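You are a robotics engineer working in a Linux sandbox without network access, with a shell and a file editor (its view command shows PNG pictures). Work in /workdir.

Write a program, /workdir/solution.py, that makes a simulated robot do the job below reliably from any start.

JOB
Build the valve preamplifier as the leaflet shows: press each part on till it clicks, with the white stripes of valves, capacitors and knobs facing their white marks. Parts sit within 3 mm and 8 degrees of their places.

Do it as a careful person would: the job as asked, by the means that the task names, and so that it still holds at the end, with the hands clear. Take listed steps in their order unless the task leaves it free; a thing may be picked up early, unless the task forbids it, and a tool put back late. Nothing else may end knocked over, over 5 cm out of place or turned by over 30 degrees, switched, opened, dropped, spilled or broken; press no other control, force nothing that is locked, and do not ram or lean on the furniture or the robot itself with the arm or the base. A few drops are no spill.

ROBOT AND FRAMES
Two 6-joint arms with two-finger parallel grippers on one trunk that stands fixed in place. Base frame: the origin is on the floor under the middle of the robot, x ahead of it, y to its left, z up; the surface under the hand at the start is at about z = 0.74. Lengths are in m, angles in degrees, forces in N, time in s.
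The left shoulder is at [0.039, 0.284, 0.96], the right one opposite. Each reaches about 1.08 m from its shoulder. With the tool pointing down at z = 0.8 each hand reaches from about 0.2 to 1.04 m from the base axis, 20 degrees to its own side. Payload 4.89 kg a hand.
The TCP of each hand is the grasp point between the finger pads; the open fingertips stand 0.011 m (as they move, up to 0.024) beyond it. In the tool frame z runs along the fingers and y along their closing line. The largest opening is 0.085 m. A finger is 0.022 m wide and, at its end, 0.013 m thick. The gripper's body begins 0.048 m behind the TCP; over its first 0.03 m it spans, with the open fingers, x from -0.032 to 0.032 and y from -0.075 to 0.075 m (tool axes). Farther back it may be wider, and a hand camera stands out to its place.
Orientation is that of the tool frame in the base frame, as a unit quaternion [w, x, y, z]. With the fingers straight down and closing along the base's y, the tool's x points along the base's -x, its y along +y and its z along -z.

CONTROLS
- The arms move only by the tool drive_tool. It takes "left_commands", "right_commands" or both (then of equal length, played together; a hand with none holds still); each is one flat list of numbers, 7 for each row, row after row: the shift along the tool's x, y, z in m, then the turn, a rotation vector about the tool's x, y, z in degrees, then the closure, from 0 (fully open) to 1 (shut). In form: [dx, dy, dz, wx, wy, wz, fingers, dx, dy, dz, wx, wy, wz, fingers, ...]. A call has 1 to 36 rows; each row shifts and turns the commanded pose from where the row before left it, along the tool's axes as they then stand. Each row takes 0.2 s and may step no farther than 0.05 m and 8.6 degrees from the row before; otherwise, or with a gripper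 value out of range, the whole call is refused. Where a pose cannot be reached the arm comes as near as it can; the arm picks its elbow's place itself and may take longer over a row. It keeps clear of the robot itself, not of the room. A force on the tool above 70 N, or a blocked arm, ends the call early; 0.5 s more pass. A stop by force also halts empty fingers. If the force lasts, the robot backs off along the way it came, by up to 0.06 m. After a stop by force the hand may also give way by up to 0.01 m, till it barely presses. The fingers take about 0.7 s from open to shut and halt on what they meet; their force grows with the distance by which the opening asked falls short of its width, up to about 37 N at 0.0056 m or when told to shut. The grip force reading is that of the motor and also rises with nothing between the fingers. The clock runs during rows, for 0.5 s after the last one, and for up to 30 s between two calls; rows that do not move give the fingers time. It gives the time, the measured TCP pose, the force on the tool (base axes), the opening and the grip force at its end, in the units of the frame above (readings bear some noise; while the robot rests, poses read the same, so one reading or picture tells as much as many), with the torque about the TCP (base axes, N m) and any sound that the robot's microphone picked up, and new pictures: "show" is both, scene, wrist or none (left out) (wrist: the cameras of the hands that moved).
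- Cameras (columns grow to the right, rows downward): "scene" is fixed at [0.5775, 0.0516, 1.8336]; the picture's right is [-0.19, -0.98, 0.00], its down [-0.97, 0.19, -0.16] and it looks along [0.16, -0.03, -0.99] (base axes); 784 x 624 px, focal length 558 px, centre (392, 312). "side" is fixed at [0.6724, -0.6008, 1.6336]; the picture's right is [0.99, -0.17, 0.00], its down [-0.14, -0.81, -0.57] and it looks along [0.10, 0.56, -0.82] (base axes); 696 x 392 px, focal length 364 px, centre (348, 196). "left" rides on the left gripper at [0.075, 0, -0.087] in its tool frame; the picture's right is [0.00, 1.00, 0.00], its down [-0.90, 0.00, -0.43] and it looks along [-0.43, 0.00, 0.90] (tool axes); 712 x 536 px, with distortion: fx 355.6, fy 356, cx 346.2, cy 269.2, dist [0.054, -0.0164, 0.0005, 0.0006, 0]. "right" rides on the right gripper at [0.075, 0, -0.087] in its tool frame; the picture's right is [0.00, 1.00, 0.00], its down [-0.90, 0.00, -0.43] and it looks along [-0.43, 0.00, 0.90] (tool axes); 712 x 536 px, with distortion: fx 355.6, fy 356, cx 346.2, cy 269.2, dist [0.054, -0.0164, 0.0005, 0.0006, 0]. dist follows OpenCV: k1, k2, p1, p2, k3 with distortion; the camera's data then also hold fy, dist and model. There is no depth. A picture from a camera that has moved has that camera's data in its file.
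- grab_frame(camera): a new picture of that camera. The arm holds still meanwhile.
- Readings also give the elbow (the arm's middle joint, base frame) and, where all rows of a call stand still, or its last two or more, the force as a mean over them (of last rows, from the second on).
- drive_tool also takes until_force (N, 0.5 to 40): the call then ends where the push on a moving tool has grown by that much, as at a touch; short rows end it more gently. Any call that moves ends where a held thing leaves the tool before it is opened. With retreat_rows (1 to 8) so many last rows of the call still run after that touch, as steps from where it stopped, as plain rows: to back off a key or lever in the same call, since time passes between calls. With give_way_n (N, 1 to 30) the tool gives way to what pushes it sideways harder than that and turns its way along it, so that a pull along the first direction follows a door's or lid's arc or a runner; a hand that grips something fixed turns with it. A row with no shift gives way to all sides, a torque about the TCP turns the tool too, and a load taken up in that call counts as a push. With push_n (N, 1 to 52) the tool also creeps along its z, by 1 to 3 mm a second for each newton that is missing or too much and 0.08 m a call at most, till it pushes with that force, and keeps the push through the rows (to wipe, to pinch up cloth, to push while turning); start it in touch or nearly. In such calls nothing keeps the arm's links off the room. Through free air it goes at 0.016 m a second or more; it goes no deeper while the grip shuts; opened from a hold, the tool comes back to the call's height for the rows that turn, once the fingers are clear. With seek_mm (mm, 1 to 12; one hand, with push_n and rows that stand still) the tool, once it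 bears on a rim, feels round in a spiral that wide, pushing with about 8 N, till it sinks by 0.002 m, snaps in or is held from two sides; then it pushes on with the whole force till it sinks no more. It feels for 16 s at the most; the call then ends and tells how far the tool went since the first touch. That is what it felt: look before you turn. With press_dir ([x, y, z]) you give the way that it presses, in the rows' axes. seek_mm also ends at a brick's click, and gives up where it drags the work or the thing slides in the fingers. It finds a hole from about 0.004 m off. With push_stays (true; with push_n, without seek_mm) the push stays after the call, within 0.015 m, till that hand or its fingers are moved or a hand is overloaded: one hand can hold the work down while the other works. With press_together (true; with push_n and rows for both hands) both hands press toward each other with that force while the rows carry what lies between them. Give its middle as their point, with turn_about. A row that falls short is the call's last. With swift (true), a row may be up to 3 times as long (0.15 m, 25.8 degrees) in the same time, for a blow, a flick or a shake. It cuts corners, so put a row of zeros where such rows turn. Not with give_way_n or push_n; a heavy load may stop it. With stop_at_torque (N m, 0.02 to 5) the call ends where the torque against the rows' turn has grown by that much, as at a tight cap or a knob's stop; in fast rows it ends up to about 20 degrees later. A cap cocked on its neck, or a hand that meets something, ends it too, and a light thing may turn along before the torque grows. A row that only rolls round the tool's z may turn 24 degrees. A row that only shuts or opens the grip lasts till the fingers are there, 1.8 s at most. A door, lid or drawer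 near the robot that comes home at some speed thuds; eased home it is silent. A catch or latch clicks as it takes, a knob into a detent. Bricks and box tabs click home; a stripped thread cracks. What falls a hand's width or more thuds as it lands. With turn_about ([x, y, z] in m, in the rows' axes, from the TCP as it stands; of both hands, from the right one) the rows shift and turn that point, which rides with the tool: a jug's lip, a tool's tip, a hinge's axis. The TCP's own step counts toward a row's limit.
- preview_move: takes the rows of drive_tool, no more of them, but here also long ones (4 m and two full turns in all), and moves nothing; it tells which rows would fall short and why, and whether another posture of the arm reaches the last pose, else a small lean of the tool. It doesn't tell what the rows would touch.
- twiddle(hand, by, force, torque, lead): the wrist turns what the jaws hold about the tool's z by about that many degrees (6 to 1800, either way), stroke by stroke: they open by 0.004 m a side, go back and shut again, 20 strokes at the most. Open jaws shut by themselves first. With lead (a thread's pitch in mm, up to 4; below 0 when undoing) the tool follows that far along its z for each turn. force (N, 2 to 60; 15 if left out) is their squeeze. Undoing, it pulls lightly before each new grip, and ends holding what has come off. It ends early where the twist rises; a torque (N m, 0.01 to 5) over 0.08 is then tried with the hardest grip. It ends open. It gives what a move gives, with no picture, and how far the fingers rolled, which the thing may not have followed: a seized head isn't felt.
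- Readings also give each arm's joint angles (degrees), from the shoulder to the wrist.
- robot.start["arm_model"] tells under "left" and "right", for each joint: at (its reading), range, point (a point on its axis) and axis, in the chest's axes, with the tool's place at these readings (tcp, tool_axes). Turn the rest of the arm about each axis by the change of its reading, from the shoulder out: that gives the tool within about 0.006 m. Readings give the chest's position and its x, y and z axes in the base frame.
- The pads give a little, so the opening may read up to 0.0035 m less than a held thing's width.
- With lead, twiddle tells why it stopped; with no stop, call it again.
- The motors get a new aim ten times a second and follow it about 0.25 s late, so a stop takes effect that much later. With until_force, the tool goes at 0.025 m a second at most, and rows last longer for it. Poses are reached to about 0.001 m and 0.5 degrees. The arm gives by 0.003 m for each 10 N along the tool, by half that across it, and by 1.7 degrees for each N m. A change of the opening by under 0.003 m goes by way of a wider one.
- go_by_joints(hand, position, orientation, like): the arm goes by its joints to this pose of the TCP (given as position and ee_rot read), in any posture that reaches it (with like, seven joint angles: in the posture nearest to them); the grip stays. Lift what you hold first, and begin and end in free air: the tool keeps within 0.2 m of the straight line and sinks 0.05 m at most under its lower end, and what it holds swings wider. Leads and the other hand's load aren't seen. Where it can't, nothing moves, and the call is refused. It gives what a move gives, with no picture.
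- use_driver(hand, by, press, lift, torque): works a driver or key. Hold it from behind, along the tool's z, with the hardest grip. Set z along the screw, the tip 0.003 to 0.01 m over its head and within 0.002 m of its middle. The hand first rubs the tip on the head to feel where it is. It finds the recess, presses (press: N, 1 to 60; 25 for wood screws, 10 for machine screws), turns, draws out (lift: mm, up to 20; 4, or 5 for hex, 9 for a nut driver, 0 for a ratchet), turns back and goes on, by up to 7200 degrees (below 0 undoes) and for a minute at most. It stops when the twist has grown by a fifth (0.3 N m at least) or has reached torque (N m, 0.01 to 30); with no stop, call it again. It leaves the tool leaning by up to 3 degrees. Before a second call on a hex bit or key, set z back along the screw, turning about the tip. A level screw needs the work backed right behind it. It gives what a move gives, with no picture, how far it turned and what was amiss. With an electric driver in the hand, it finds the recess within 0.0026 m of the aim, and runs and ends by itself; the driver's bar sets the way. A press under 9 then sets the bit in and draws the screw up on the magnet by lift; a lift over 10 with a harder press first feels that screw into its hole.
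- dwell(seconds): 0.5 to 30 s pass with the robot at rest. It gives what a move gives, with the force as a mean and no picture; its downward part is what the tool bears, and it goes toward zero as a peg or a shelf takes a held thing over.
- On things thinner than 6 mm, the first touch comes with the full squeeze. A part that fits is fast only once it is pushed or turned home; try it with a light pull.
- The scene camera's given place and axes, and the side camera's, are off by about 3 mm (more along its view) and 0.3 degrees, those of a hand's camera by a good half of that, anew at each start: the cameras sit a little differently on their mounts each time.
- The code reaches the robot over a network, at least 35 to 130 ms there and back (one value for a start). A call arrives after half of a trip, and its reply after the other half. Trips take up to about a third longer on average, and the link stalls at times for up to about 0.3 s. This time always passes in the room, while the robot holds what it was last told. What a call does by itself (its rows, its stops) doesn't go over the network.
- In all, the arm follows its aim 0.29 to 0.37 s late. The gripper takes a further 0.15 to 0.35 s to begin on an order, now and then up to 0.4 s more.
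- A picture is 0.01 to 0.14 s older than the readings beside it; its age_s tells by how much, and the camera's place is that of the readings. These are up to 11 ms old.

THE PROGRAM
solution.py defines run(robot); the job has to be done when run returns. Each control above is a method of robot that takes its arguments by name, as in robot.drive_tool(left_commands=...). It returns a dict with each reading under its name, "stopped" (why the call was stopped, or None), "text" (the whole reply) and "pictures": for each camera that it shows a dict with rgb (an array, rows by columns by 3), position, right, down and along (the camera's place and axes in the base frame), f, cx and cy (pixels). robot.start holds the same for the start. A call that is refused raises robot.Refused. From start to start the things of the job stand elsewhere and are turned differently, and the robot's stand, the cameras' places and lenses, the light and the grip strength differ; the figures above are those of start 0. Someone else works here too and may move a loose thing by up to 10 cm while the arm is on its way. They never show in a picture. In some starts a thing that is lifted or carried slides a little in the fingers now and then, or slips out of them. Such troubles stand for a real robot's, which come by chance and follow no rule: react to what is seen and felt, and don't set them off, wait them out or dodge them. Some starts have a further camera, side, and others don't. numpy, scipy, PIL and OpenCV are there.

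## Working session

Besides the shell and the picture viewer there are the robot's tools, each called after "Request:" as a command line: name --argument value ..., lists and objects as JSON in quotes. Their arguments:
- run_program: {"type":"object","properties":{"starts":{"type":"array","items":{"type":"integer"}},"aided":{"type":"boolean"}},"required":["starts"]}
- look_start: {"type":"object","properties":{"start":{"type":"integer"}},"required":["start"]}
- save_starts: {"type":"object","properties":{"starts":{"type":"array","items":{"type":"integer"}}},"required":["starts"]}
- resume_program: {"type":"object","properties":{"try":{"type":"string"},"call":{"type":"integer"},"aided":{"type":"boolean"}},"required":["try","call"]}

Start 0 reads:
clock: 0.0
left_position: [0.5182, 0.2136, 1.0476]
left_ee_rot: [0.0, 0.001, 1.0, 0.0]
left_contact_force: [-0.7, -0.4, -0.1]
left_wrist_torque: [0.0, 0.0, -0.02]
left_width: 0.0853
left_grasp_force: 0.1
left_joint angles: [8.8, 0.5, 0.0, 103.6, 104.1, 90.0, 8.7]
left_elbow: [0.0614, 0.4088, 1.3847]
right_position: [0.6139, -0.2775, 1.021]
right_ee_rot: [0.0, 0.0, 1.0, 0.0]
right_contact_force: [0.7, 0.0, -0.2]
right_wrist_torque: [0.0, 0.01, -0.04]
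right_width: 0.0852
right_grasp_force: 0.1
right_joint angles: [0.9, 11.0, 0.0, 95.9, 106.9, 90.0, 0.9]
right_elbow: [0.1402, -0.4125, 1.379]
chest position: [0.0001, -0.0, 0.9601]
chest axes: [[1.0, -0.0004, 0.0], [0.0004, 1.0, 0.0], [0.0, 0.0, 1.0]]
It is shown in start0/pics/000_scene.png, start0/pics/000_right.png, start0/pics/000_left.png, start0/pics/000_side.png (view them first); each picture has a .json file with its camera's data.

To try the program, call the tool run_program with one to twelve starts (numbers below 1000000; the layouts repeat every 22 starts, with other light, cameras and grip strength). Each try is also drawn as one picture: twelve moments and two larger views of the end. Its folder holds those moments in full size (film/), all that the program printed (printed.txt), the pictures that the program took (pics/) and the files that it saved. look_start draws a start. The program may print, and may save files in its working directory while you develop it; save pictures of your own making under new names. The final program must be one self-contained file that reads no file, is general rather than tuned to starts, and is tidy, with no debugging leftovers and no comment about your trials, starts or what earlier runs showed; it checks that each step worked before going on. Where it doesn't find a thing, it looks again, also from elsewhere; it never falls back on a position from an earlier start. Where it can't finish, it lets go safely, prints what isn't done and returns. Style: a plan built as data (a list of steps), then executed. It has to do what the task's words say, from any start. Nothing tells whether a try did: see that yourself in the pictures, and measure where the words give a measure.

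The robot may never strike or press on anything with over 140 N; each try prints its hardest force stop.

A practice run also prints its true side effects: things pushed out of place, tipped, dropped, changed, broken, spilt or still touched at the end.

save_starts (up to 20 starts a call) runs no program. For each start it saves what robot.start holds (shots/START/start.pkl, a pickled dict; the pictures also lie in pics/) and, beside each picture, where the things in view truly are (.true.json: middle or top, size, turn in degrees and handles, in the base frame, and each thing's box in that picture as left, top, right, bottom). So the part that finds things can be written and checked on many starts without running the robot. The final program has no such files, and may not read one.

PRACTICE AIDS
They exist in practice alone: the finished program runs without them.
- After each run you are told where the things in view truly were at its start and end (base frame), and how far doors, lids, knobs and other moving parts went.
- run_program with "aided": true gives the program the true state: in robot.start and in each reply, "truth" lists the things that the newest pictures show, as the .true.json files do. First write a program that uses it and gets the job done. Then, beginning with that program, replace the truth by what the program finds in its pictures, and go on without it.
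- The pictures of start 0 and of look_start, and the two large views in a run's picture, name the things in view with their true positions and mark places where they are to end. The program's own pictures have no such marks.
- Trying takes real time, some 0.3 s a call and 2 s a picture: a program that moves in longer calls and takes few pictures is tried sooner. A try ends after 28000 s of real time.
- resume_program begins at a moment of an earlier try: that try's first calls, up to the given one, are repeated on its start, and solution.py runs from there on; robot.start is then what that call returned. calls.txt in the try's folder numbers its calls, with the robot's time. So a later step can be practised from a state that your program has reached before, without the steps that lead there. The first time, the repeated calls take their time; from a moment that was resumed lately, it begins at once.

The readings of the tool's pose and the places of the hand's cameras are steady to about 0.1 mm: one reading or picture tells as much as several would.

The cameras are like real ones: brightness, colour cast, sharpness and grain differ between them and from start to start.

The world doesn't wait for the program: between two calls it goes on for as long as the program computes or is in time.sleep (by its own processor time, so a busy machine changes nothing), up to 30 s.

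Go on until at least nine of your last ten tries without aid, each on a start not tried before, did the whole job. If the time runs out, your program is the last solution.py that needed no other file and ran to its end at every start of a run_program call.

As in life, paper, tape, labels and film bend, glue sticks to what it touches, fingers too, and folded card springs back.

```bash
cd /workdir; ls -laR . | head -50; cat start0/pics/*.json; nproc; free -g
```

```text
.:
total 16
drwxr-xr-x  4 agent agent 4096 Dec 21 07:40 .
drwxr-xr-x 22 root  root  4096 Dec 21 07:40 ..
drwxr-xr-x  2 agent agent 4096 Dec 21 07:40 pics
drwxr-xr-x  3 agent agent 4096 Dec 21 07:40 start0

./pics:
total 8
drwxr-xr-x 2 agent agent 4096 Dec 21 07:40 .
drwxr-xr-x 4 agent agent 4096 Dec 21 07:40 ..

./start0:
total 12
drwxr-xr-x 3 agent agent 4096 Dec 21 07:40 .
drwxr-xr-x 4 agent agent 4096 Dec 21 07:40 ..
drwxr-xr-x 2 agent agent 4096 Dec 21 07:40 pics

./start0/pics:
total 1892
drwxr-xr-x 2 agent agent   4096 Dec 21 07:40 .
drwxr-xr-x 3 agent agent   4096 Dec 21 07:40 ..
-rw-r--r-- 1 agent agent    274 Jan  1  1970 000_left.json
-rw-r--r-- 1 agent agent 442507 Jan  1  1970 000_left.png
-rw-r--r-- 1 agent agent    275 Jan  1  1970 000_right.json
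-rw-r--r-- 1 agent agent 416597 Jan  1  1970 000_right.png
-rw-r--r-- 1 agent agent    198 Jan  1  1970 000_scene.json
-rw-r--r-- 1 agent agent 642962 Jan  1  1970 000_scene.png
-rw-r--r-- 1 agent agent    199 Jan  1  1970 000_side.json
-rw-r--r-- 1 agent agent 402009 Jan  1  1970 000_side.png
{"position": [0.4442, 0.2136, 1.1349], "right": [-0.0007, 1.0, -0.0021], "down": [0.9025, 0.0015, 0.4308], "along": [0.4308, -0.0015, -0.9025], "f": 355.6, "cx": 346.2, "cy": 269.2, "fy": 356.0, "dist": [0.054, -0.0164, 0.0005, 0.0006, 0], "model": "radial", "age_s": 0.019}{"position": [0.5388, -0.2777, 1.1078], "right": [-0.0011, 1.0, -0.0022], "down": [0.9025, 0.0019, 0.4307], "along": [0.4307, -0.0015, -0.9025], "f": 355.6, "cx": 346.2, "cy": 269.2, "fy": 356.0, "dist": [0.054, -0.0164, 0.0005, 0.0006, 0], "model": "radial", "age_s": 0.042}{"position": [0.5775, 0.0516, 1.8336], "right": [-0.1889, -0.982, 0.0], "down": [-0.9691, 0.1864, -0.1614], "along": [0.1585, -0.0305, -0.9869], "f": 557.9, "cx": 392.0, "cy": 312.0, "age_s": 0.048}{"position": [0.6724, -0.6008, 1.6336], "right": [0.9853, -0.1707, 0.0], "down": [-0.1401, -0.8085, -0.5716], "along": [0.0976, 0.5632, -0.8206], "f": 364.2, "cx": 348.0, "cy": 196.0, "age_s": 0.045}2
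               total        used        free      shared  buff/cache   available
Mem:               3           0           3           0           0           3
Swap:              0           0           0
```

View /workdir/start0/pics/000_scene.png

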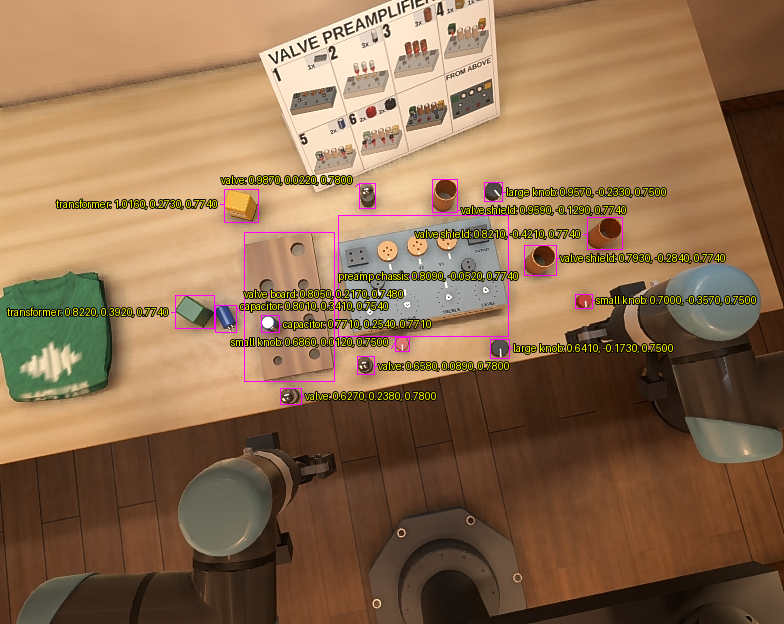

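View /workdir/start0/pics/000_right.png

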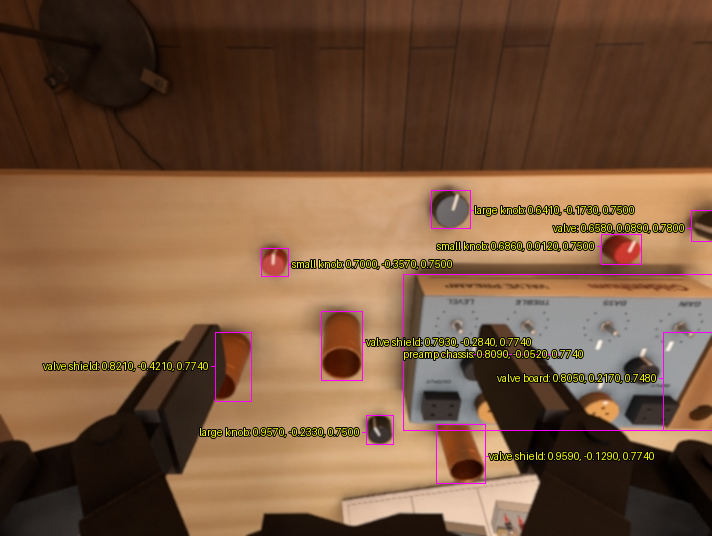

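View /workdir/start0/pics/000_left.png

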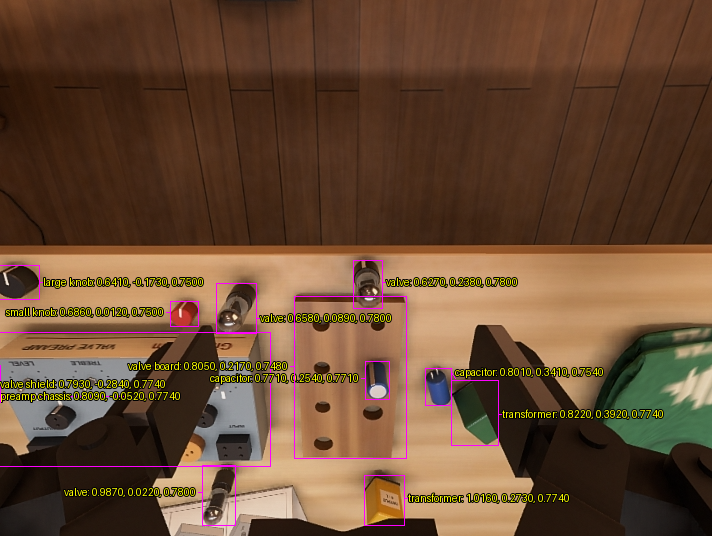

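View /workdir/start0/pics/000_side.png

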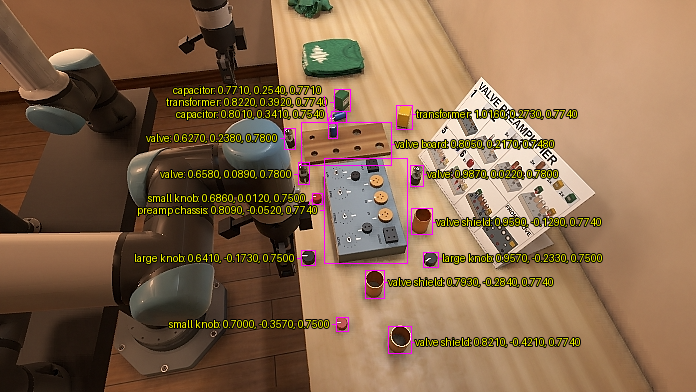

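Request:
save_starts --starts '[0,1,2,3,4,5,6,7,8,9,10,11,12,13,14,15,16,17,18,19]'

```text
shots/0: start.pkl, pics/000_scene.true.json, pics/000_right.true.json, pics/000_left.true.json, pics/000_side.true.json
shots/1: start.pkl, pics/000_scene.true.json, pics/000_right.true.json, pics/000_left.true.json, pics/000_side.true.json
shots/2: start.pkl, pics/000_scene.true.json, pics/000_right.true.json, pics/000_left.true.json, pics/000_side.true.json
shots/3: start.pkl, pics/000_scene.true.json, pics/000_right.true.json, pics/000_left.true.json, pics/000_side.true.json
shots/4: start.pkl, pics/000_scene.true.json, pics/000_right.true.json, pics/000_left.true.json, pics/000_side.true.json
shots/5: start.pkl, pics/000_scene.true.json, pics/000_right.true.json, pics/000_left.true.json, pics/000_side.true.json
shots/6: start.pkl, pics/000_scene.true.json, pics/000_right.true.json, pics/000_left.true.json, pics/000_side.true.json
shots/7: start.pkl, pics/000_scene.true.json, pics/000_right.true.json, pics/000_left.true.json, pics/000_side.true.json
shots/8: start.pkl, pics/000_scene.true.json, pics/000_right.true.json, pics/000_left.true.json, pics/000_side.true.json
shots/9: start.pkl, pics/000_scene.true.json, pics/000_right.true.json, pics/000_left.true.json, pics/000_side.true.json
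shots/10: start.pkl, pics/000_scene.true.json, pics/000_right.true.json, pics/000_left.true.json, pics/000_side.true.json
shots/11: start.pkl, pics/000_scene.true.json, pics/000_right.true.json, pics/000_left.true.json, pics/000_side.true.json
shots/12: start.pkl, pics/000_scene.true.json, pics/000_right.true.json, pics/000_left.true.json, pics/000_side.true.json
shots/13: start.pkl, pics/000_scene.true.json, pics/000_right.true.json, pics/000_left.true.json, pics/000_side.true.json
shots/14: start.pkl, pics/000_scene.true.json, pics/000_right.true.json, pics/000_left.true.json, pics/000_side.true.json
shots/15: start.pkl, pics/000_scene.true.json, pics/000_right.true.json, pics/000_left.true.json, pics/000_side.true.json
shots/16: start.pkl, pics/000_scene.true.json, pics/000_right.true.json, pics/000_left.true.json, pics/000_side.true.json
shots/17: start.pkl, pics/000_scene.true.json, pics/000_right.true.json, pics/000_left.true.json, pics/000_side.true.json
shots/18: start.pkl, pics/000_scene.true.json, pics/000_right.true.json, pics/000_left.true.json, pics/000_side.true.json
shots/19: start.pkl, pics/000_scene.true.json, pics/000_right.true.json, pics/000_left.true.json, pics/000_side.true.json
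```

Request:
save_starts --starts '[20,21,22,23,24,25,26,27,28,29,30,31,32,33,34,35,36,37,38,39]'

```text
shots/20: start.pkl, pics/000_scene.true.json, pics/000_right.true.json, pics/000_left.true.json, pics/000_side.true.json
shots/21: start.pkl, pics/000_scene.true.json, pics/000_right.true.json, pics/000_left.true.json, pics/000_side.true.json
shots/22: start.pkl, pics/000_scene.true.json, pics/000_right.true.json, pics/000_left.true.json, pics/000_side.true.json
shots/23: start.pkl, pics/000_scene.true.json, pics/000_right.true.json, pics/000_left.true.json, pics/000_side.true.json
shots/24: start.pkl, pics/000_scene.true.json, pics/000_right.true.json, pics/000_left.true.json, pics/000_side.true.json
shots/25: start.pkl, pics/000_scene.true.json, pics/000_right.true.json, pics/000_left.true.json, pics/000_side.true.json
shots/26: start.pkl, pics/000_scene.true.json, pics/000_right.true.json, pics/000_left.true.json, pics/000_side.true.json
shots/27: start.pkl, pics/000_scene.true.json, pics/000_right.true.json, pics/000_left.true.json, pics/000_side.true.json
shots/28: start.pkl, pics/000_scene.true.json, pics/000_right.true.json, pics/000_left.true.json, pics/000_side.true.json
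shots/29: start.pkl, pics/000_scene.true.json, pics/000_right.true.json, pics/000_left.true.json, pics/000_side.true.json
shots/30: start.pkl, pics/000_scene.true.json, pics/000_right.true.json, pics/000_left.true.json, pics/000_side.true.json
shots/31: start.pkl, pics/000_scene.true.json, pics/000_right.true.json, pics/000_left.true.json, pics/000_side.true.json
shots/32: start.pkl, pics/000_scene.true.json, pics/000_right.true.json, pics/000_left.true.json, pics/000_side.true.json
shots/33: start.pkl, pics/000_scene.true.json, pics/000_right.true.json, pics/000_left.true.json, pics/000_side.true.json
shots/34: start.pkl, pics/000_scene.true.json, pics/000_right.true.json, pics/000_left.true.json, pics/000_side.true.json
shots/35: start.pkl, pics/000_scene.true.json, pics/000_right.true.json, pics/000_left.true.json, pics/000_side.true.json
shots/36: start.pkl, pics/000_scene.true.json, pics/000_right.true.json, pics/000_left.true.json, pics/000_side.true.json
shots/37: start.pkl, pics/000_scene.true.json, pics/000_right.true.json, pics/000_left.true.json, pics/000_side.true.json
shots/38: start.pkl, pics/000_scene.true.json, pics/000_right.true.json, pics/000_left.true.json, pics/000_side.true.json
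shots/39: start.pkl, pics/000_scene.true.json, pics/000_right.true.json, pics/000_left.true.json, pics/000_side.true.json
```

```bash
cd /workdir; ls -la shots/0 shots/0/pics; cat shots/0/pics/000_scene.true.json; echo; python3 -c "
import pickle
d=pickle.load(open('shots/0/start.pkl','rb'))
for k,v in d.items():
    if k=='pictures':
        for c,p in v.items(): print(c,{a:(b if a!='rgb' else b.shape) for a,b in p.items()})
    else: print(k,':',v)
"; python3 -V; pip list 2>/dev/null; which gcc g++ cc clang
```

```text
shots/0:
total 4488
drwxr-xr-x  3 agent agent    4096 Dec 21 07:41 .
drwxr-xr-x 42 agent agent    4096 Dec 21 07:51 ..
drwxr-xr-x  2 agent agent    4096 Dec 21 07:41 pics
-rw-r--r--  1 agent agent 4581204 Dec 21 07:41 start.pkl

shots/0/pics:
total 1912
drwxr-xr-x 2 agent agent   4096 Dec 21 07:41 .
drwxr-xr-x 3 agent agent   4096 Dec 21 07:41 ..
-rw-r--r-- 1 agent agent    274 Jan  1  1970 000_left.json
-rw-r--r-- 1 agent agent 448080 Jan  1  1970 000_left.png
-rw-r--r-- 1 agent agent   2625 Jan  1  1970 000_left.true.json
-rw-r--r-- 1 agent agent    275 Jan  1  1970 000_right.json
-rw-r--r-- 1 agent agent 419035 Jan  1  1970 000_right.png
-rw-r--r-- 1 agent agent   2571 Jan  1  1970 000_right.true.json
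-rw-r--r-- 1 agent agent    198 Jan  1  1970 000_scene.json
-rw-r--r-- 1 agent agent 645822 Jan  1  1970 000_scene.png
-rw-r--r-- 1 agent agent   2745 Jan  1  1970 000_scene.true.json
-rw-r--r-- 1 agent agent    199 Jan  1  1970 000_side.json
-rw-r--r-- 1 agent agent 395163 Jan  1  1970 000_side.png
-rw-r--r-- 1 agent agent   2744 Jan  1  1970 000_side.true.json
{"time_s": 0.0, "things": [{"name": "preamp chassis", "centre": [0.809, -0.052, 0.774], "size": [0.3, 0.18, 0.069], "yaw": -90.0, "tilt": 0, "foot_top_z": [0.74, 0.809], "box": [338, 215, 508, 336]}, {"name": "valve", "centre": [0.658, 0.089, 0.78], "size": [0.03, 0.03, 0.081], "yaw": 4.0, "tilt": 0, "foot_top_z": [0.74, 0.821], "box": [357, 356, 374, 374]}, {"name": "valve shield", "centre": [0.959, -0.129, 0.774], "size": [0.044, 0.043, 0.068], "yaw": 29.0, "tilt": 0, "foot_top_z": [0.74, 0.808], "box": [432, 179, 457, 212]}, {"name": "valve", "centre": [0.627, 0.238, 0.78], "size": [0.03, 0.03, 0.081], "yaw": -76.0, "tilt": 0, "foot_top_z": [0.74, 0.821], "box": [280, 388, 301, 404]}, {"name": "valve shield", "centre": [0.821, -0.421, 0.774], "size": [0.044, 0.043, 0.068], "yaw": 77.0, "tilt": 0, "foot_top_z": [0.74, 0.808], "box": [587, 217, 622, 249]}, {"name": "valve", "centre": [0.987, 0.022, 0.78], "size": [0.03, 0.03, 0.081], "yaw": 98.0, "tilt": 0, "foot_top_z": [0.74, 0.821], "box": [359, 183, 375, 208]}, {"name": "valve shield", "centre": [0.793, -0.284, 0.774], "size": [0.044, 0.043, 0.068], "yaw": -43.0, "tilt": 0, "foot_top_z": [0.74, 0.808], "box": [524, 245, 556, 275]}, {"name": "transformer", "centre": [0.822, 0.392, 0.774], "size": [0.046, 0.038, 0.069], "yaw": -134.0, "tilt": 0, "foot_top_z": [0.74, 0.809], "box": [175, 295, 214, 328]}, {"name": "transformer", "centre": [1.016, 0.273, 0.774],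 "size": [0.046, 0.038, 0.069], "yaw": -116.0, "tilt": 0, "foot_top_z": [0.74, 0.809], "box": [224, 189, 258, 222]}, {"name": "capacitor", "centre": [0.801, 0.341, 0.754], "size": [0.027, 0.027, 0.053], "yaw": 106.0, "tilt": 90, "foot_top_z": [0.735, 0.772], "box": [215, 305, 236, 332]}, {"name": "capacitor", "centre": [0.771, 0.254, 0.771], "size": [0.027, 0.027, 0.053], "yaw": -61.0, "tilt": 0, "foot_top_z": [0.745, 0.798], "box": [261, 315, 279, 332]}, {"name": "large knob", "centre": [0.957, -0.233, 0.75], "size": [0.034, 0.034, 0.021], "yaw": 116.0, "tilt": 0, "foot_top_z": [0.74, 0.761], "box": [484, 182, 502, 201]}, {"name": "small knob", "centre": [0.686, 0.012, 0.75], "size": [0.026, 0.026, 0.021], "yaw": 82.0, "tilt": 0, "foot_top_z": [0.74, 0.761], "box": [395, 337, 409, 351]}, {"name": "small knob", "centre": [0.7, -0.357, 0.75], "size": [0.026, 0.026, 0.021], "yaw": 82.0, "tilt": 0, "foot_top_z": [0.74, 0.761], "box": [575, 294, 592, 308]}, {"name": "large knob", "centre": [0.641, -0.173, 0.75], "size": [0.034, 0.034, 0.021], "yaw": 81.0, "tilt": 0, "foot_top_z": [0.74, 0.761], "box": [490, 339, 509, 358]}, {"name": "valve board", "centre": [0.805, 0.217, 0.748], "size": [0.136, 0.276, 0.016], "yaw": -91.0, "tilt": 0, "foot_top_z": [0.74, 0.756], "box": [244, 232, 334, 381]}]}
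stopped : None
text : clock: 0.0
left_position: [0.5182, 0.2136, 1.0476]
left_ee_rot: [0.0, 0.001, 1.0, 0.0]
left_contact_force: [-0.7, -0.4, -0.1]
left_wrist_torque: [0.0, 0.0, -0.02]
left_width: 0.0853
left_grasp_force: 0.1
left_joint angles: [8.8, 0.5, 0.0, 103.6, 104.1, 90.0, 8.7]
left_elbow: [0.0614, 0.4088, 1.3847]
right_position: [0.6139, -0.2775, 1.021]
right_ee_rot: [0.0, 0.0, 1.0, 0.0]
right_contact_force: [0.7, 0.0, -0.2]
right_wrist_torque: [0.0, 0.01, -0.04]
right_width: 0.0852
right_grasp_force: 0.1
right_joint angles: [0.9, 11.0, 0.0, 95.9, 106.9, 90.0, 0.9]
right_elbow: [0.1402, -0.4125, 1.379]
chest position: [0.0001, -0.0, 0.9601]
chest axes: [[1.0, -0.0004, 0.0], [0.0004, 1.0, 0.0], [0.0, 0.0, 1.0]]
clock : 0.0
left_position : [0.5182, 0.2136, 1.0476]
left_ee_rot : [0.0, 0.001, 1.0, 0.0]
left_contact_force : [-0.7, -0.4, -0.1]
left_wrist_torque : [0.0, 0.0, -0.02]
left_width : 0.0853
left_grasp_force : 0.1
left_joint angles : [8.8, 0.5, 0.0, 103.6, 104.1, 90.0, 8.7]
left_elbow : [0.0614, 0.4088, 1.3847]
right_position : [0.6139, -0.2775, 1.021]
right_ee_rot : [0.0, 0.0, 1.0, 0.0]
right_contact_force : [0.7, 0.0, -0.2]
right_wrist_torque : [0.0, 0.01, -0.04]
right_width : 0.0852
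right_grasp_force : 0.1
right_joint angles : [0.9, 11.0, 0.0, 95.9, 106.9, 90.0, 0.9]
right_elbow : [0.1402, -0.4125, 1.379]
chest position : [0.0001, -0.0, 0.9601]
chest axes : [[1.0, -0.0004, 0.0], [0.0004, 1.0, 0.0], [0.0, 0.0, 1.0]]
scene {'position': array([0.5775, 0.0516, 1.8336]), 'right': array([-0.1889, -0.982 ,  0.    ]), 'down': array([-0.9691,  0.1864, -0.1614]), 'along': array([ 0.1585, -0.0305, -0.9869]), 'f': 557.9, 'cx': 392.0, 'cy': 312.0, 'age_s': 0.048, 'rgb': (624, 784, 3)}
right {'position': array([ 0.5388, -0.2777,  1.1078]), 'right': array([-0.0011,  1.    , -0.0022]), 'down': array([0.9025, 0.0019, 0.4307]), 'along': array([ 0.4307, -0.0015, -0.9025]), 'f': 355.6, 'cx': 346.2, 'cy': 269.2, 'fy': 356.0, 'dist': array([ 0.054 , -0.0164,  0.0005,  0.0006,  0.    ]), 'model': 'radial', 'age_s': 0.042, 'rgb': (536, 712, 3)}
left {'position': array([0.4442, 0.2136, 1.1349]), 'right': array([-7.0e-04,  1.0e+00, -2.1e-03]), 'down': array([0.9025, 0.0015, 0.4308]), 'along': array([ 0.4308, -0.0015, -0.9025]), 'f': 355.6, 'cx': 346.2, 'cy': 269.2, 'fy': 356.0, 'dist': array([ 0.054 , -0.0164,  0.0005,  0.0006,  0.    ]), 'model': 'radial', 'age_s': 0.019, 'rgb': (536, 712, 3)}
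side {'position': array([ 0.6724, -0.6008,  1.6336]), 'right': array([ 0.9853, -0.1707,  0.    ]), 'down': array([-0.1401, -0.8085, -0.5716]), 'along': array([ 0.0976,  0.5632, -0.8206]), 'f': 364.2, 'cx': 348.0, 'cy': 196.0, 'age_s': 0.045, 'rgb': (392, 696, 3)}
arm_model : {'left': {'at': [8.75, 0.54, 0.0, 103.56, 104.1, 90.0, 8.72], 'range': [[-170.0, 170.0], [-95.0, 112.0], [0.0, 0.0], [2.0, 164.0], [-66.0, 273.0], [-170.0, 170.0], [-175.0, 175.0]], 'point': [[0.06, 0.42, 0.0], [0.039, 0.2836, 0.0], [0.039, 0.2836, 0.0], [0.0629, 0.4125, 0.425], [0.4387, 0.3546, 0.3295], [0.4193, 0.2291, 0.3295], [0.5182, 0.2139, 0.2295]], 'axis': [[0.0, 0.0, -1.0], [0.1522, 0.9884, 0.0], [0.0, 0.0, 0.0], [0.1522, 0.9884, 0.0], [-0.1522, -0.9884, 0.0], [0.9884, -0.1522, 0.0], [0.0, 0.0001, 1.0]], 'slides': [False, False, False, False, False, False, False], 'tcp': [0.5182, 0.2139, 0.0874], 'tool_axes': [[-1.0, 0.0005, 0.0], [0.0005, 1.0, -0.0001], [0.0, -0.0001, -1.0]]}, 'right': {'at': [0.9, 11.01, 0.0, 95.93, 106.94, 90.0, 0.92], 'range': [[-170.0, 170.0], [-95.0, 112.0], [0.0, 0.0], [2.0, 164.0], [-66.0, 273.0], [-170.0, 170.0], [-175.0, 175.0]], 'point': [[0.06, -0.42, 0.0], [0.0578, -0.282, 0.0], [0.0578, -0.282, 0.0], [0.141, -0.4117, 0.4172], [0.516, -0.4059, 0.303], [0.514, -0.2789, 0.303], [0.614, -0.2773, 0.203]], 'axis': [[0.0, 0.0, 1.0], [-0.0156, 0.9999, 0.0], [0.0, 0.0, 0.0], [-0.0156, 0.9999, 0.0], [0.0156, -0.9999, 0.0], [-0.9999, -0.0156, -0.0001], [0.0001, 0.0, -1.0]], 'slides': [False, False, False, False, False, False, False], 'tcp': [0.614, -0.2773, 0.061], 'tool_axes': [[-1.0, 0.0004, -0.0001], [0.0004, 1.0, 0.0], [0.0001, 0.0, -1.0]]}}
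Python 3.13.15which: no gcc in (/usr/local/sbin:/usr/local/bin:/usr/sbin:/usr/bin:/sbin:/bin)
which: no g++ in (/usr/local/sbin:/usr/local/bin:/usr/sbin:/usr/bin:/sbin:/bin)
which: no cc in (/usr/local/sbin:/usr/local/bin:/usr/sbin:/usr/bin:/sbin:/bin)
which: no clang in (/usr/local/sbin:/usr/local/bin:/usr/sbin:/usr/bin:/sbin:/bin)
```

View /workdir/shots/0/pics/000_scene.png

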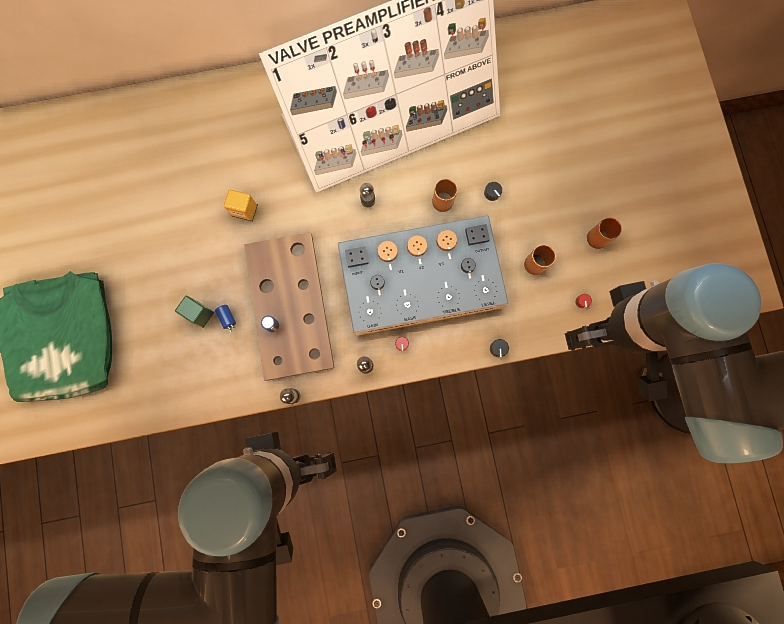

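```bash
cd /workdir; mkdir -p v; cat > tools_mont.py <<'E'
import cv2,numpy as np,json,pickle
for g in range(0,24,6):
    ims=[]
    for s in range(g,g+6):
        im=cv2.imread(f'shots/{s}/pics/000_scene.png')
        print(s,im.shape)
        im=cv2.resize(im,(660,526),interpolation=cv2.INTER_AREA)
        cv2.putText(im,str(s),(5,25),0,0.9,(255,255,255),2)
        ims.append(im)
    cv2.imwrite(f'v/m{g}.png',np.vstack([np.hstack(ims[:3]),np.hstack(ims[3:])]))
for s in range(40):
    d=pickle.load(open(f'shots/{s}/start.pkl','rb'))
    T=json.load(open(f'shots/{s}/pics/000_scene.true.json'))['things']
    p=d['pictures']['scene']
    print('---',s,p['position'],p['along'],p['f'],d['left_position'],d['right_position'],d['chest position'],d['pictures']['left']['f'],d['pictures']['left']['rgb'].shape,list(d['pictures']))
E
python3 tools_mont.py; python3 -c "
import numpy,scipy,cv2,PIL;print(numpy.__version__,scipy.__version__,cv2.__version__,PIL.__version__)"; ls $(python3 -c "import site;print(site.getsitepackages()[0])")
```

```text
0 (624, 784, 3)
1 (624, 784, 3)
2 (624, 784, 3)
3 (624, 784, 3)
4 (624, 784, 3)
5 (624, 784, 3)
6 (624, 784, 3)
7 (624, 784, 3)
8 (624, 784, 3)
9 (624, 784, 3)
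10 (624, 784, 3)
11 (624, 784, 3)
12 (624, 784, 3)
13 (624, 784, 3)
14 (624, 784, 3)
15 (624, 784, 3)
16 (624, 784, 3)
17 (624, 784, 3)
18 (624, 784, 3)
19 (624, 784, 3)
20 (624, 784, 3)
21 (624, 784, 3)
22 (624, 784, 3)
23 (624, 784, 3)
--- 0 [0.5775 0.0516 1.8336] [ 0.1585 -0.0305 -0.9869] 557.9 [0.5182, 0.2136, 1.0476] [0.6139, -0.2775, 1.021] [0.0001, -0.0, 0.9601] 355.6 (536, 712, 3) ['scene', 'right', 'left', 'side']
--- 1 [ 0.66   -0.1701  1.8319] [ 0.1688  0.278  -0.9456] 613.1 [0.6755, 0.3394, 1.0319] [0.5424, -0.1407, 1.0992] [-0.0, 0.0, 0.9598] 355.6 (536, 712, 3) ['scene', 'right', 'left', 'side']
--- 2 [0.8245 0.0741 1.823 ] [-0.1031  0.0022 -0.9947] 628.3 [0.638, 0.3053, 1.0308] [0.5308, -0.1801, 1.0201] [-0.0001, -0.0, 0.9599] 355.6 (536, 712, 3) ['scene', 'right', 'left', 'side']
--- 3 [0.7503 0.1257 1.8647] [ 0.0593 -0.0919 -0.994 ] 518.7 [0.5356, 0.1653, 1.0242] [0.519, -0.2116, 1.1081] [0.0, 0.0001, 0.9599] 355.6 (536, 712, 3) ['scene', 'right', 'left', 'side']
--- 4 [ 0.6412 -0.3163  1.7874] [ 0.1104  0.2417 -0.9641] 727.5 [0.5998, 0.1527, 1.0929] [0.557, -0.3309, 1.0196] [-0.0, 0.0, 0.9601] 355.6 (536, 712, 3) ['scene', 'right', 'left', 'side']
--- 5 [ 0.4264 -0.075   1.7781] [ 0.277   0.0859 -0.957 ] 559.6 [0.666, 0.2098, 1.0115] [0.5736, -0.3467, 1.109] [-0.0001, -0.0001, 0.9599] 355.6 (536, 712, 3) ['scene', 'right', 'left', 'side']
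--- 6 [0.5929 0.1081 1.8317] [ 0.1911 -0.0328 -0.981 ] 574.7 [0.52, 0.2094, 1.064] [0.6343, -0.2104, 1.0786] [0.0001, -0.0001, 0.9602] 355.6 (536, 712, 3) ['scene', 'right', 'left', 'side']
--- 7 [ 0.5755 -0.1961  1.8425] [ 0.0855  0.1901 -0.978 ] 595.6 [0.5433, 0.1374, 1.1008] [0.5946, -0.3314, 1.0371] [0.0, -0.0001, 0.9601] 355.6 (536, 712, 3) ['scene', 'right', 'left', 'side']
--- 8 [ 0.619  -0.0917  1.8362] [ 0.1818  0.0177 -0.9832] 757.2 [0.6312, 0.1589, 1.014] [0.6203, -0.4477, 1.0948] [0.0, -0.0, 0.9599] 355.6 (536, 712, 3) ['scene', 'right', 'left', 'side']
--- 9 [ 0.4694 -0.0818  1.8286] [ 0.2474 -0.0016 -0.9689] 725.8 [0.6554, 0.1894, 1.0449] [0.6743, -0.4209, 1.0702] [0.0002, -0.0001, 0.96] 355.6 (536, 712, 3) ['scene', 'right', 'left', 'side']
--- 10 [ 0.5788 -0.1     1.8412] [ 0.1045  0.223  -0.9692] 636.5 [0.5832, 0.268, 1.1027] [0.5282, -0.1873, 1.1057] [0.0001, 0.0001, 0.9599] 355.6 (536, 712, 3) ['scene', 'right', 'left', 'side']
--- 11 [ 0.5009 -0.2175  2.1838] [ 0.1365  0.0951 -0.9861] 857.2 [0.5445, 0.1329, 1.0477] [0.6211, -0.2935, 1.0381] [-0.0, 0.0001, 0.9601] 355.6 (536, 712, 3) ['scene', 'right', 'left', 'side']
--- 12 [ 0.5903 -0.0833  1.855 ] [ 0.1132 -0.0418 -0.9927] 602.7 [0.5558, 0.0713, 1.1] [0.6415, -0.4531, 1.101] [-0.0, -0.0001, 0.9599] 355.6 (536, 712, 3) ['scene', 'right', 'left', 'side']
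--- 13 [ 0.5421 -0.0196  2.0503] [ 0.1447 -0.0479 -0.9883] 739.4 [0.4039, 0.5807, 1.1231] [0.649, -0.3559, 1.0052] [-0.0002, 0.0001, 0.9599] 355.6 (536, 712, 3) ['scene', 'right', 'left', 'side']
--- 14 [0.4972 0.3174 1.7834] [ 0.2004 -0.2835 -0.9378] 718.8 [0.5147, 0.2222, 1.0984] [0.5231, -0.2015, 1.009] [-0.0002, -0.0, 0.9601] 355.6 (536, 712, 3) ['scene', 'right', 'left', 'side']
--- 15 [ 0.5172 -0.1852  1.8401] [ 0.2288  0.2849 -0.9309] 621.5 [0.5498, 0.3426, 1.0498] [0.619, -0.1377, 1.0195] [-0.0002, 0.0001, 0.9599] 355.6 (536, 712, 3) ['scene', 'right', 'left', 'side']
--- 16 [0.6004 0.044  1.8368] [ 0.1604 -0.0715 -0.9845] 617.8 [0.6342, 0.1435, 1.0629] [0.6843, -0.3146, 1.051] [0.0, 0.0002, 0.9599] 355.6 (536, 712, 3) ['scene', 'right', 'left', 'side']
--- 17 [ 0.5653 -0.1279  1.7972] [ 0.2824  0.1515 -0.9472] 626.4 [0.5967, 0.2304, 1.1066] [0.6214, -0.3375, 1.1079] [-0.0, 0.0001, 0.9601] 355.6 (536, 712, 3) ['scene', 'right', 'left', 'side']
--- 18 [ 0.5278 -0.1399  1.8771] [ 0.2435  0.0384 -0.9691] 754.4 [0.6147, 0.166, 1.0801] [0.5646, -0.3685, 1.0781] [0.0, 0.0001, 0.9601] 355.6 (536, 712, 3) ['scene', 'right', 'left', 'side']
--- 19 [0.5799 0.1803 1.7998] [ 0.2011 -0.267  -0.9425] 614.9 [0.5491, 0.1128, 1.0819] [0.5979, -0.3571, 1.0119] [0.0001, 0.0001, 0.9599] 355.6 (536, 712, 3) ['scene', 'right', 'left', 'side']
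--- 20 [0.5839 0.3796 1.8262] [ 0.1555 -0.2475 -0.9563] 655.2 [0.5558, 0.3458, 1.1061] [0.6549, -0.1849, 1.0451] [-0.0001, -0.0, 0.9601] 355.6 (536, 712, 3) ['scene', 'right', 'left', 'side']
--- 21 [0.5361 0.0849 1.8927] [ 0.2297 -0.0857 -0.9695] 731.0 [0.522, 0.2038, 1.015] [0.522, -0.2049, 1.0636] [0.0002, -0.0, 0.96] 355.6 (536, 712, 3) ['scene', 'right', 'left', 'side']
--- 22 [ 0.5709 -0.0103  1.8347] [ 1.600e-01  8.000e-04 -9.871e-01] 613.7 [0.643, 0.3391, 1.0199] [0.5346, -0.168, 1.0578] [-0.0001, 0.0, 0.96] 355.6 (536, 712, 3) ['scene', 'right', 'left', 'side']
--- 23 [0.545  0.1105 1.8435] [ 0.2616  0.0059 -0.9651] 717.1 [0.6614, 0.3967, 1.0541] [0.5371, -0.1607, 1.0535] [0.0001, 0.0001, 0.96] 355.6 (536, 712, 3) ['scene', 'right', 'left', 'side']
--- 24 [0.6922 0.051  1.8228] [ 0.0699 -0.0165 -0.9974] 559.2 [0.5877, 0.2577, 1.0468] [0.5807, -0.1893, 1.0804] [-0.0002, 0.0, 0.96] 355.6 (536, 712, 3) ['scene', 'right', 'left', 'side']
--- 25 [ 0.5769 -0.0129  1.8503] [ 0.156  -0.0079 -0.9877] 618.4 [0.6019, 0.2129, 1.054] [0.5511, -0.2307, 1.0517] [0.0, 0.0002, 0.9599] 355.6 (536, 712, 3) ['scene', 'right', 'left', 'side']
--- 26 [ 0.5261 -0.2337  1.7873] [ 0.236   0.1634 -0.9579] 715.9 [0.5376, 0.1582, 1.106] [0.593, -0.3838, 1.0697] [0.0001, -0.0, 0.9598] 355.6 (536, 712, 3) ['scene', 'right', 'left', 'side']
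--- 27 [ 0.5106 -0.1671  1.7958] [ 0.241   0.1926 -0.9512] 647.7 [0.5283, 0.1874, 1.0107] [0.5144, -0.3029, 1.0803] [0.0, 0.0, 0.9601] 355.6 (536, 712, 3) ['scene', 'right', 'left', 'side']
--- 28 [ 0.5622 -0.2353  1.8046] [ 0.176   0.209  -0.9619] 613.3 [0.564, 0.2467, 1.106] [0.5667, -0.2201, 1.0188] [0.0001, -0.0, 0.9602] 355.6 (536, 712, 3) ['scene', 'right', 'left', 'side']
--- 29 [ 0.598  -0.3071  1.8201] [ 0.0703  0.2429 -0.9675] 626.6 [0.5389, 0.1548, 1.0391] [0.5698, -0.2145, 1.0623] [0.0001, -0.0001, 0.9601] 355.6 (536, 712, 3) ['scene', 'right', 'left', 'side']
--- 30 [0.5331 0.0247 1.8076] [ 0.3159 -0.1136 -0.942 ] 770.1 [0.551, 0.1032, 1.0979] [0.64, -0.3208, 1.0514] [-0.0001, -0.0, 0.96] 355.6 (536, 712, 3) ['scene', 'right', 'left', 'side']
--- 31 [ 0.5844 -0.0721  1.8528] [ 0.1454  0.0323 -0.9889] 628.6 [0.5438, 0.1357, 1.0141] [0.6823, -0.4042, 1.0344] [-0.0001, 0.0002, 0.9599] 355.6 (536, 712, 3) ['scene', 'right', 'left', 'side']
--- 32 [ 0.6091 -0.1637  1.828 ] [ 0.0815  0.2561 -0.9632] 652.3 [0.5887, 0.3295, 1.0778] [0.6251, -0.1645, 1.0459] [0.0001, 0.0, 0.9601] 355.6 (536, 712, 3) ['scene', 'right', 'left', 'side']
--- 33 [ 0.5346 -0.1492  1.8358] [ 0.1434  0.0727 -0.987 ] 639.5 [0.6267, 0.1759, 1.0032] [0.667, -0.4282, 1.0469] [0.0002, -0.0001, 0.9601] 355.6 (536, 712, 3) ['scene', 'right', 'left', 'side']
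--- 34 [0.4081 0.0844 2.1585] [ 0.2572 -0.1434 -0.9557] 844.2 [0.5452, 0.1302, 1.0994] [0.5372, -0.2957, 1.0784] [-0.0001, 0.0001, 0.9601] 355.6 (536, 712, 3) ['scene', 'right', 'left', 'side']
--- 35 [ 0.6061 -0.0418  1.8788] [ 0.1582 -0.1063 -0.9817] 760.1 [0.5363, 0.1633, 1.065] [0.5014, -0.2506, 1.0559] [-0.0, -0.0002, 0.9598] 355.6 (536, 712, 3) ['scene', 'right', 'left', 'side']
--- 36 [ 0.5176 -0.1179  1.8145] [ 0.1436  0.1812 -0.9729] 601.6 [0.6058, 0.2978, 1.0575] [0.6813, -0.2297, 1.0158] [-0.0002, -0.0, 0.9599] 355.6 (536, 712, 3) ['scene', 'right', 'left', 'side']
--- 37 [ 0.573  -0.1823  1.8521] [ 0.144   0.2726 -0.9513] 557.9 [0.5092, 0.3157, 1.1014] [0.6482, -0.2129, 1.0175] [0.0001, -0.0002, 0.9601] 355.6 (536, 712, 3) ['scene', 'right', 'left', 'side']
--- 38 [0.6087 0.0857 1.8318] [ 0.1927 -0.124  -0.9734] 619.3 [0.6506, 0.2524, 1.0566] [0.6463, -0.3376, 1.0762] [0.0, 0.0001, 0.9601] 355.6 (536, 712, 3) ['scene', 'right', 'left', 'side']
--- 39 [ 0.7058 -0.1097  1.832 ] [ 0.0432  0.0945 -0.9946] 502.8 [0.617, 0.2458, 1.0887] [0.526, -0.1934, 1.0122] [-0.0, 0.0001, 0.9602] 355.6 (536, 712, 3) ['scene', 'right', 'left', 'side']
2.3.5 1.16.1 4.12.0 12.3.0
OpenGL
PIL
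__pycache__
absl
absl_py-2.2.2.dist-info
etils
etils-1.12.0.dist-info
fsspec
fsspec-2024.12.0.dist-info
glfw
glfw-2.10.0.dist-info
importlib_resources
importlib_resources-6.4.4.dist-info
mujoco
mujoco-3.10.0.dist-info
mujoco.libs
numpy
numpy-2.3.5.dist-info
numpy.libs
pillow-12.3.0.dist-info
pillow.libs
pyopengl-3.1.10.dist-info
scipy
scipy-1.16.1.dist-info
scipy.libs
typing_extensions-4.15.0.dist-info
typing_extensions.py
zipp
zipp-3.21.0.dist-info
```

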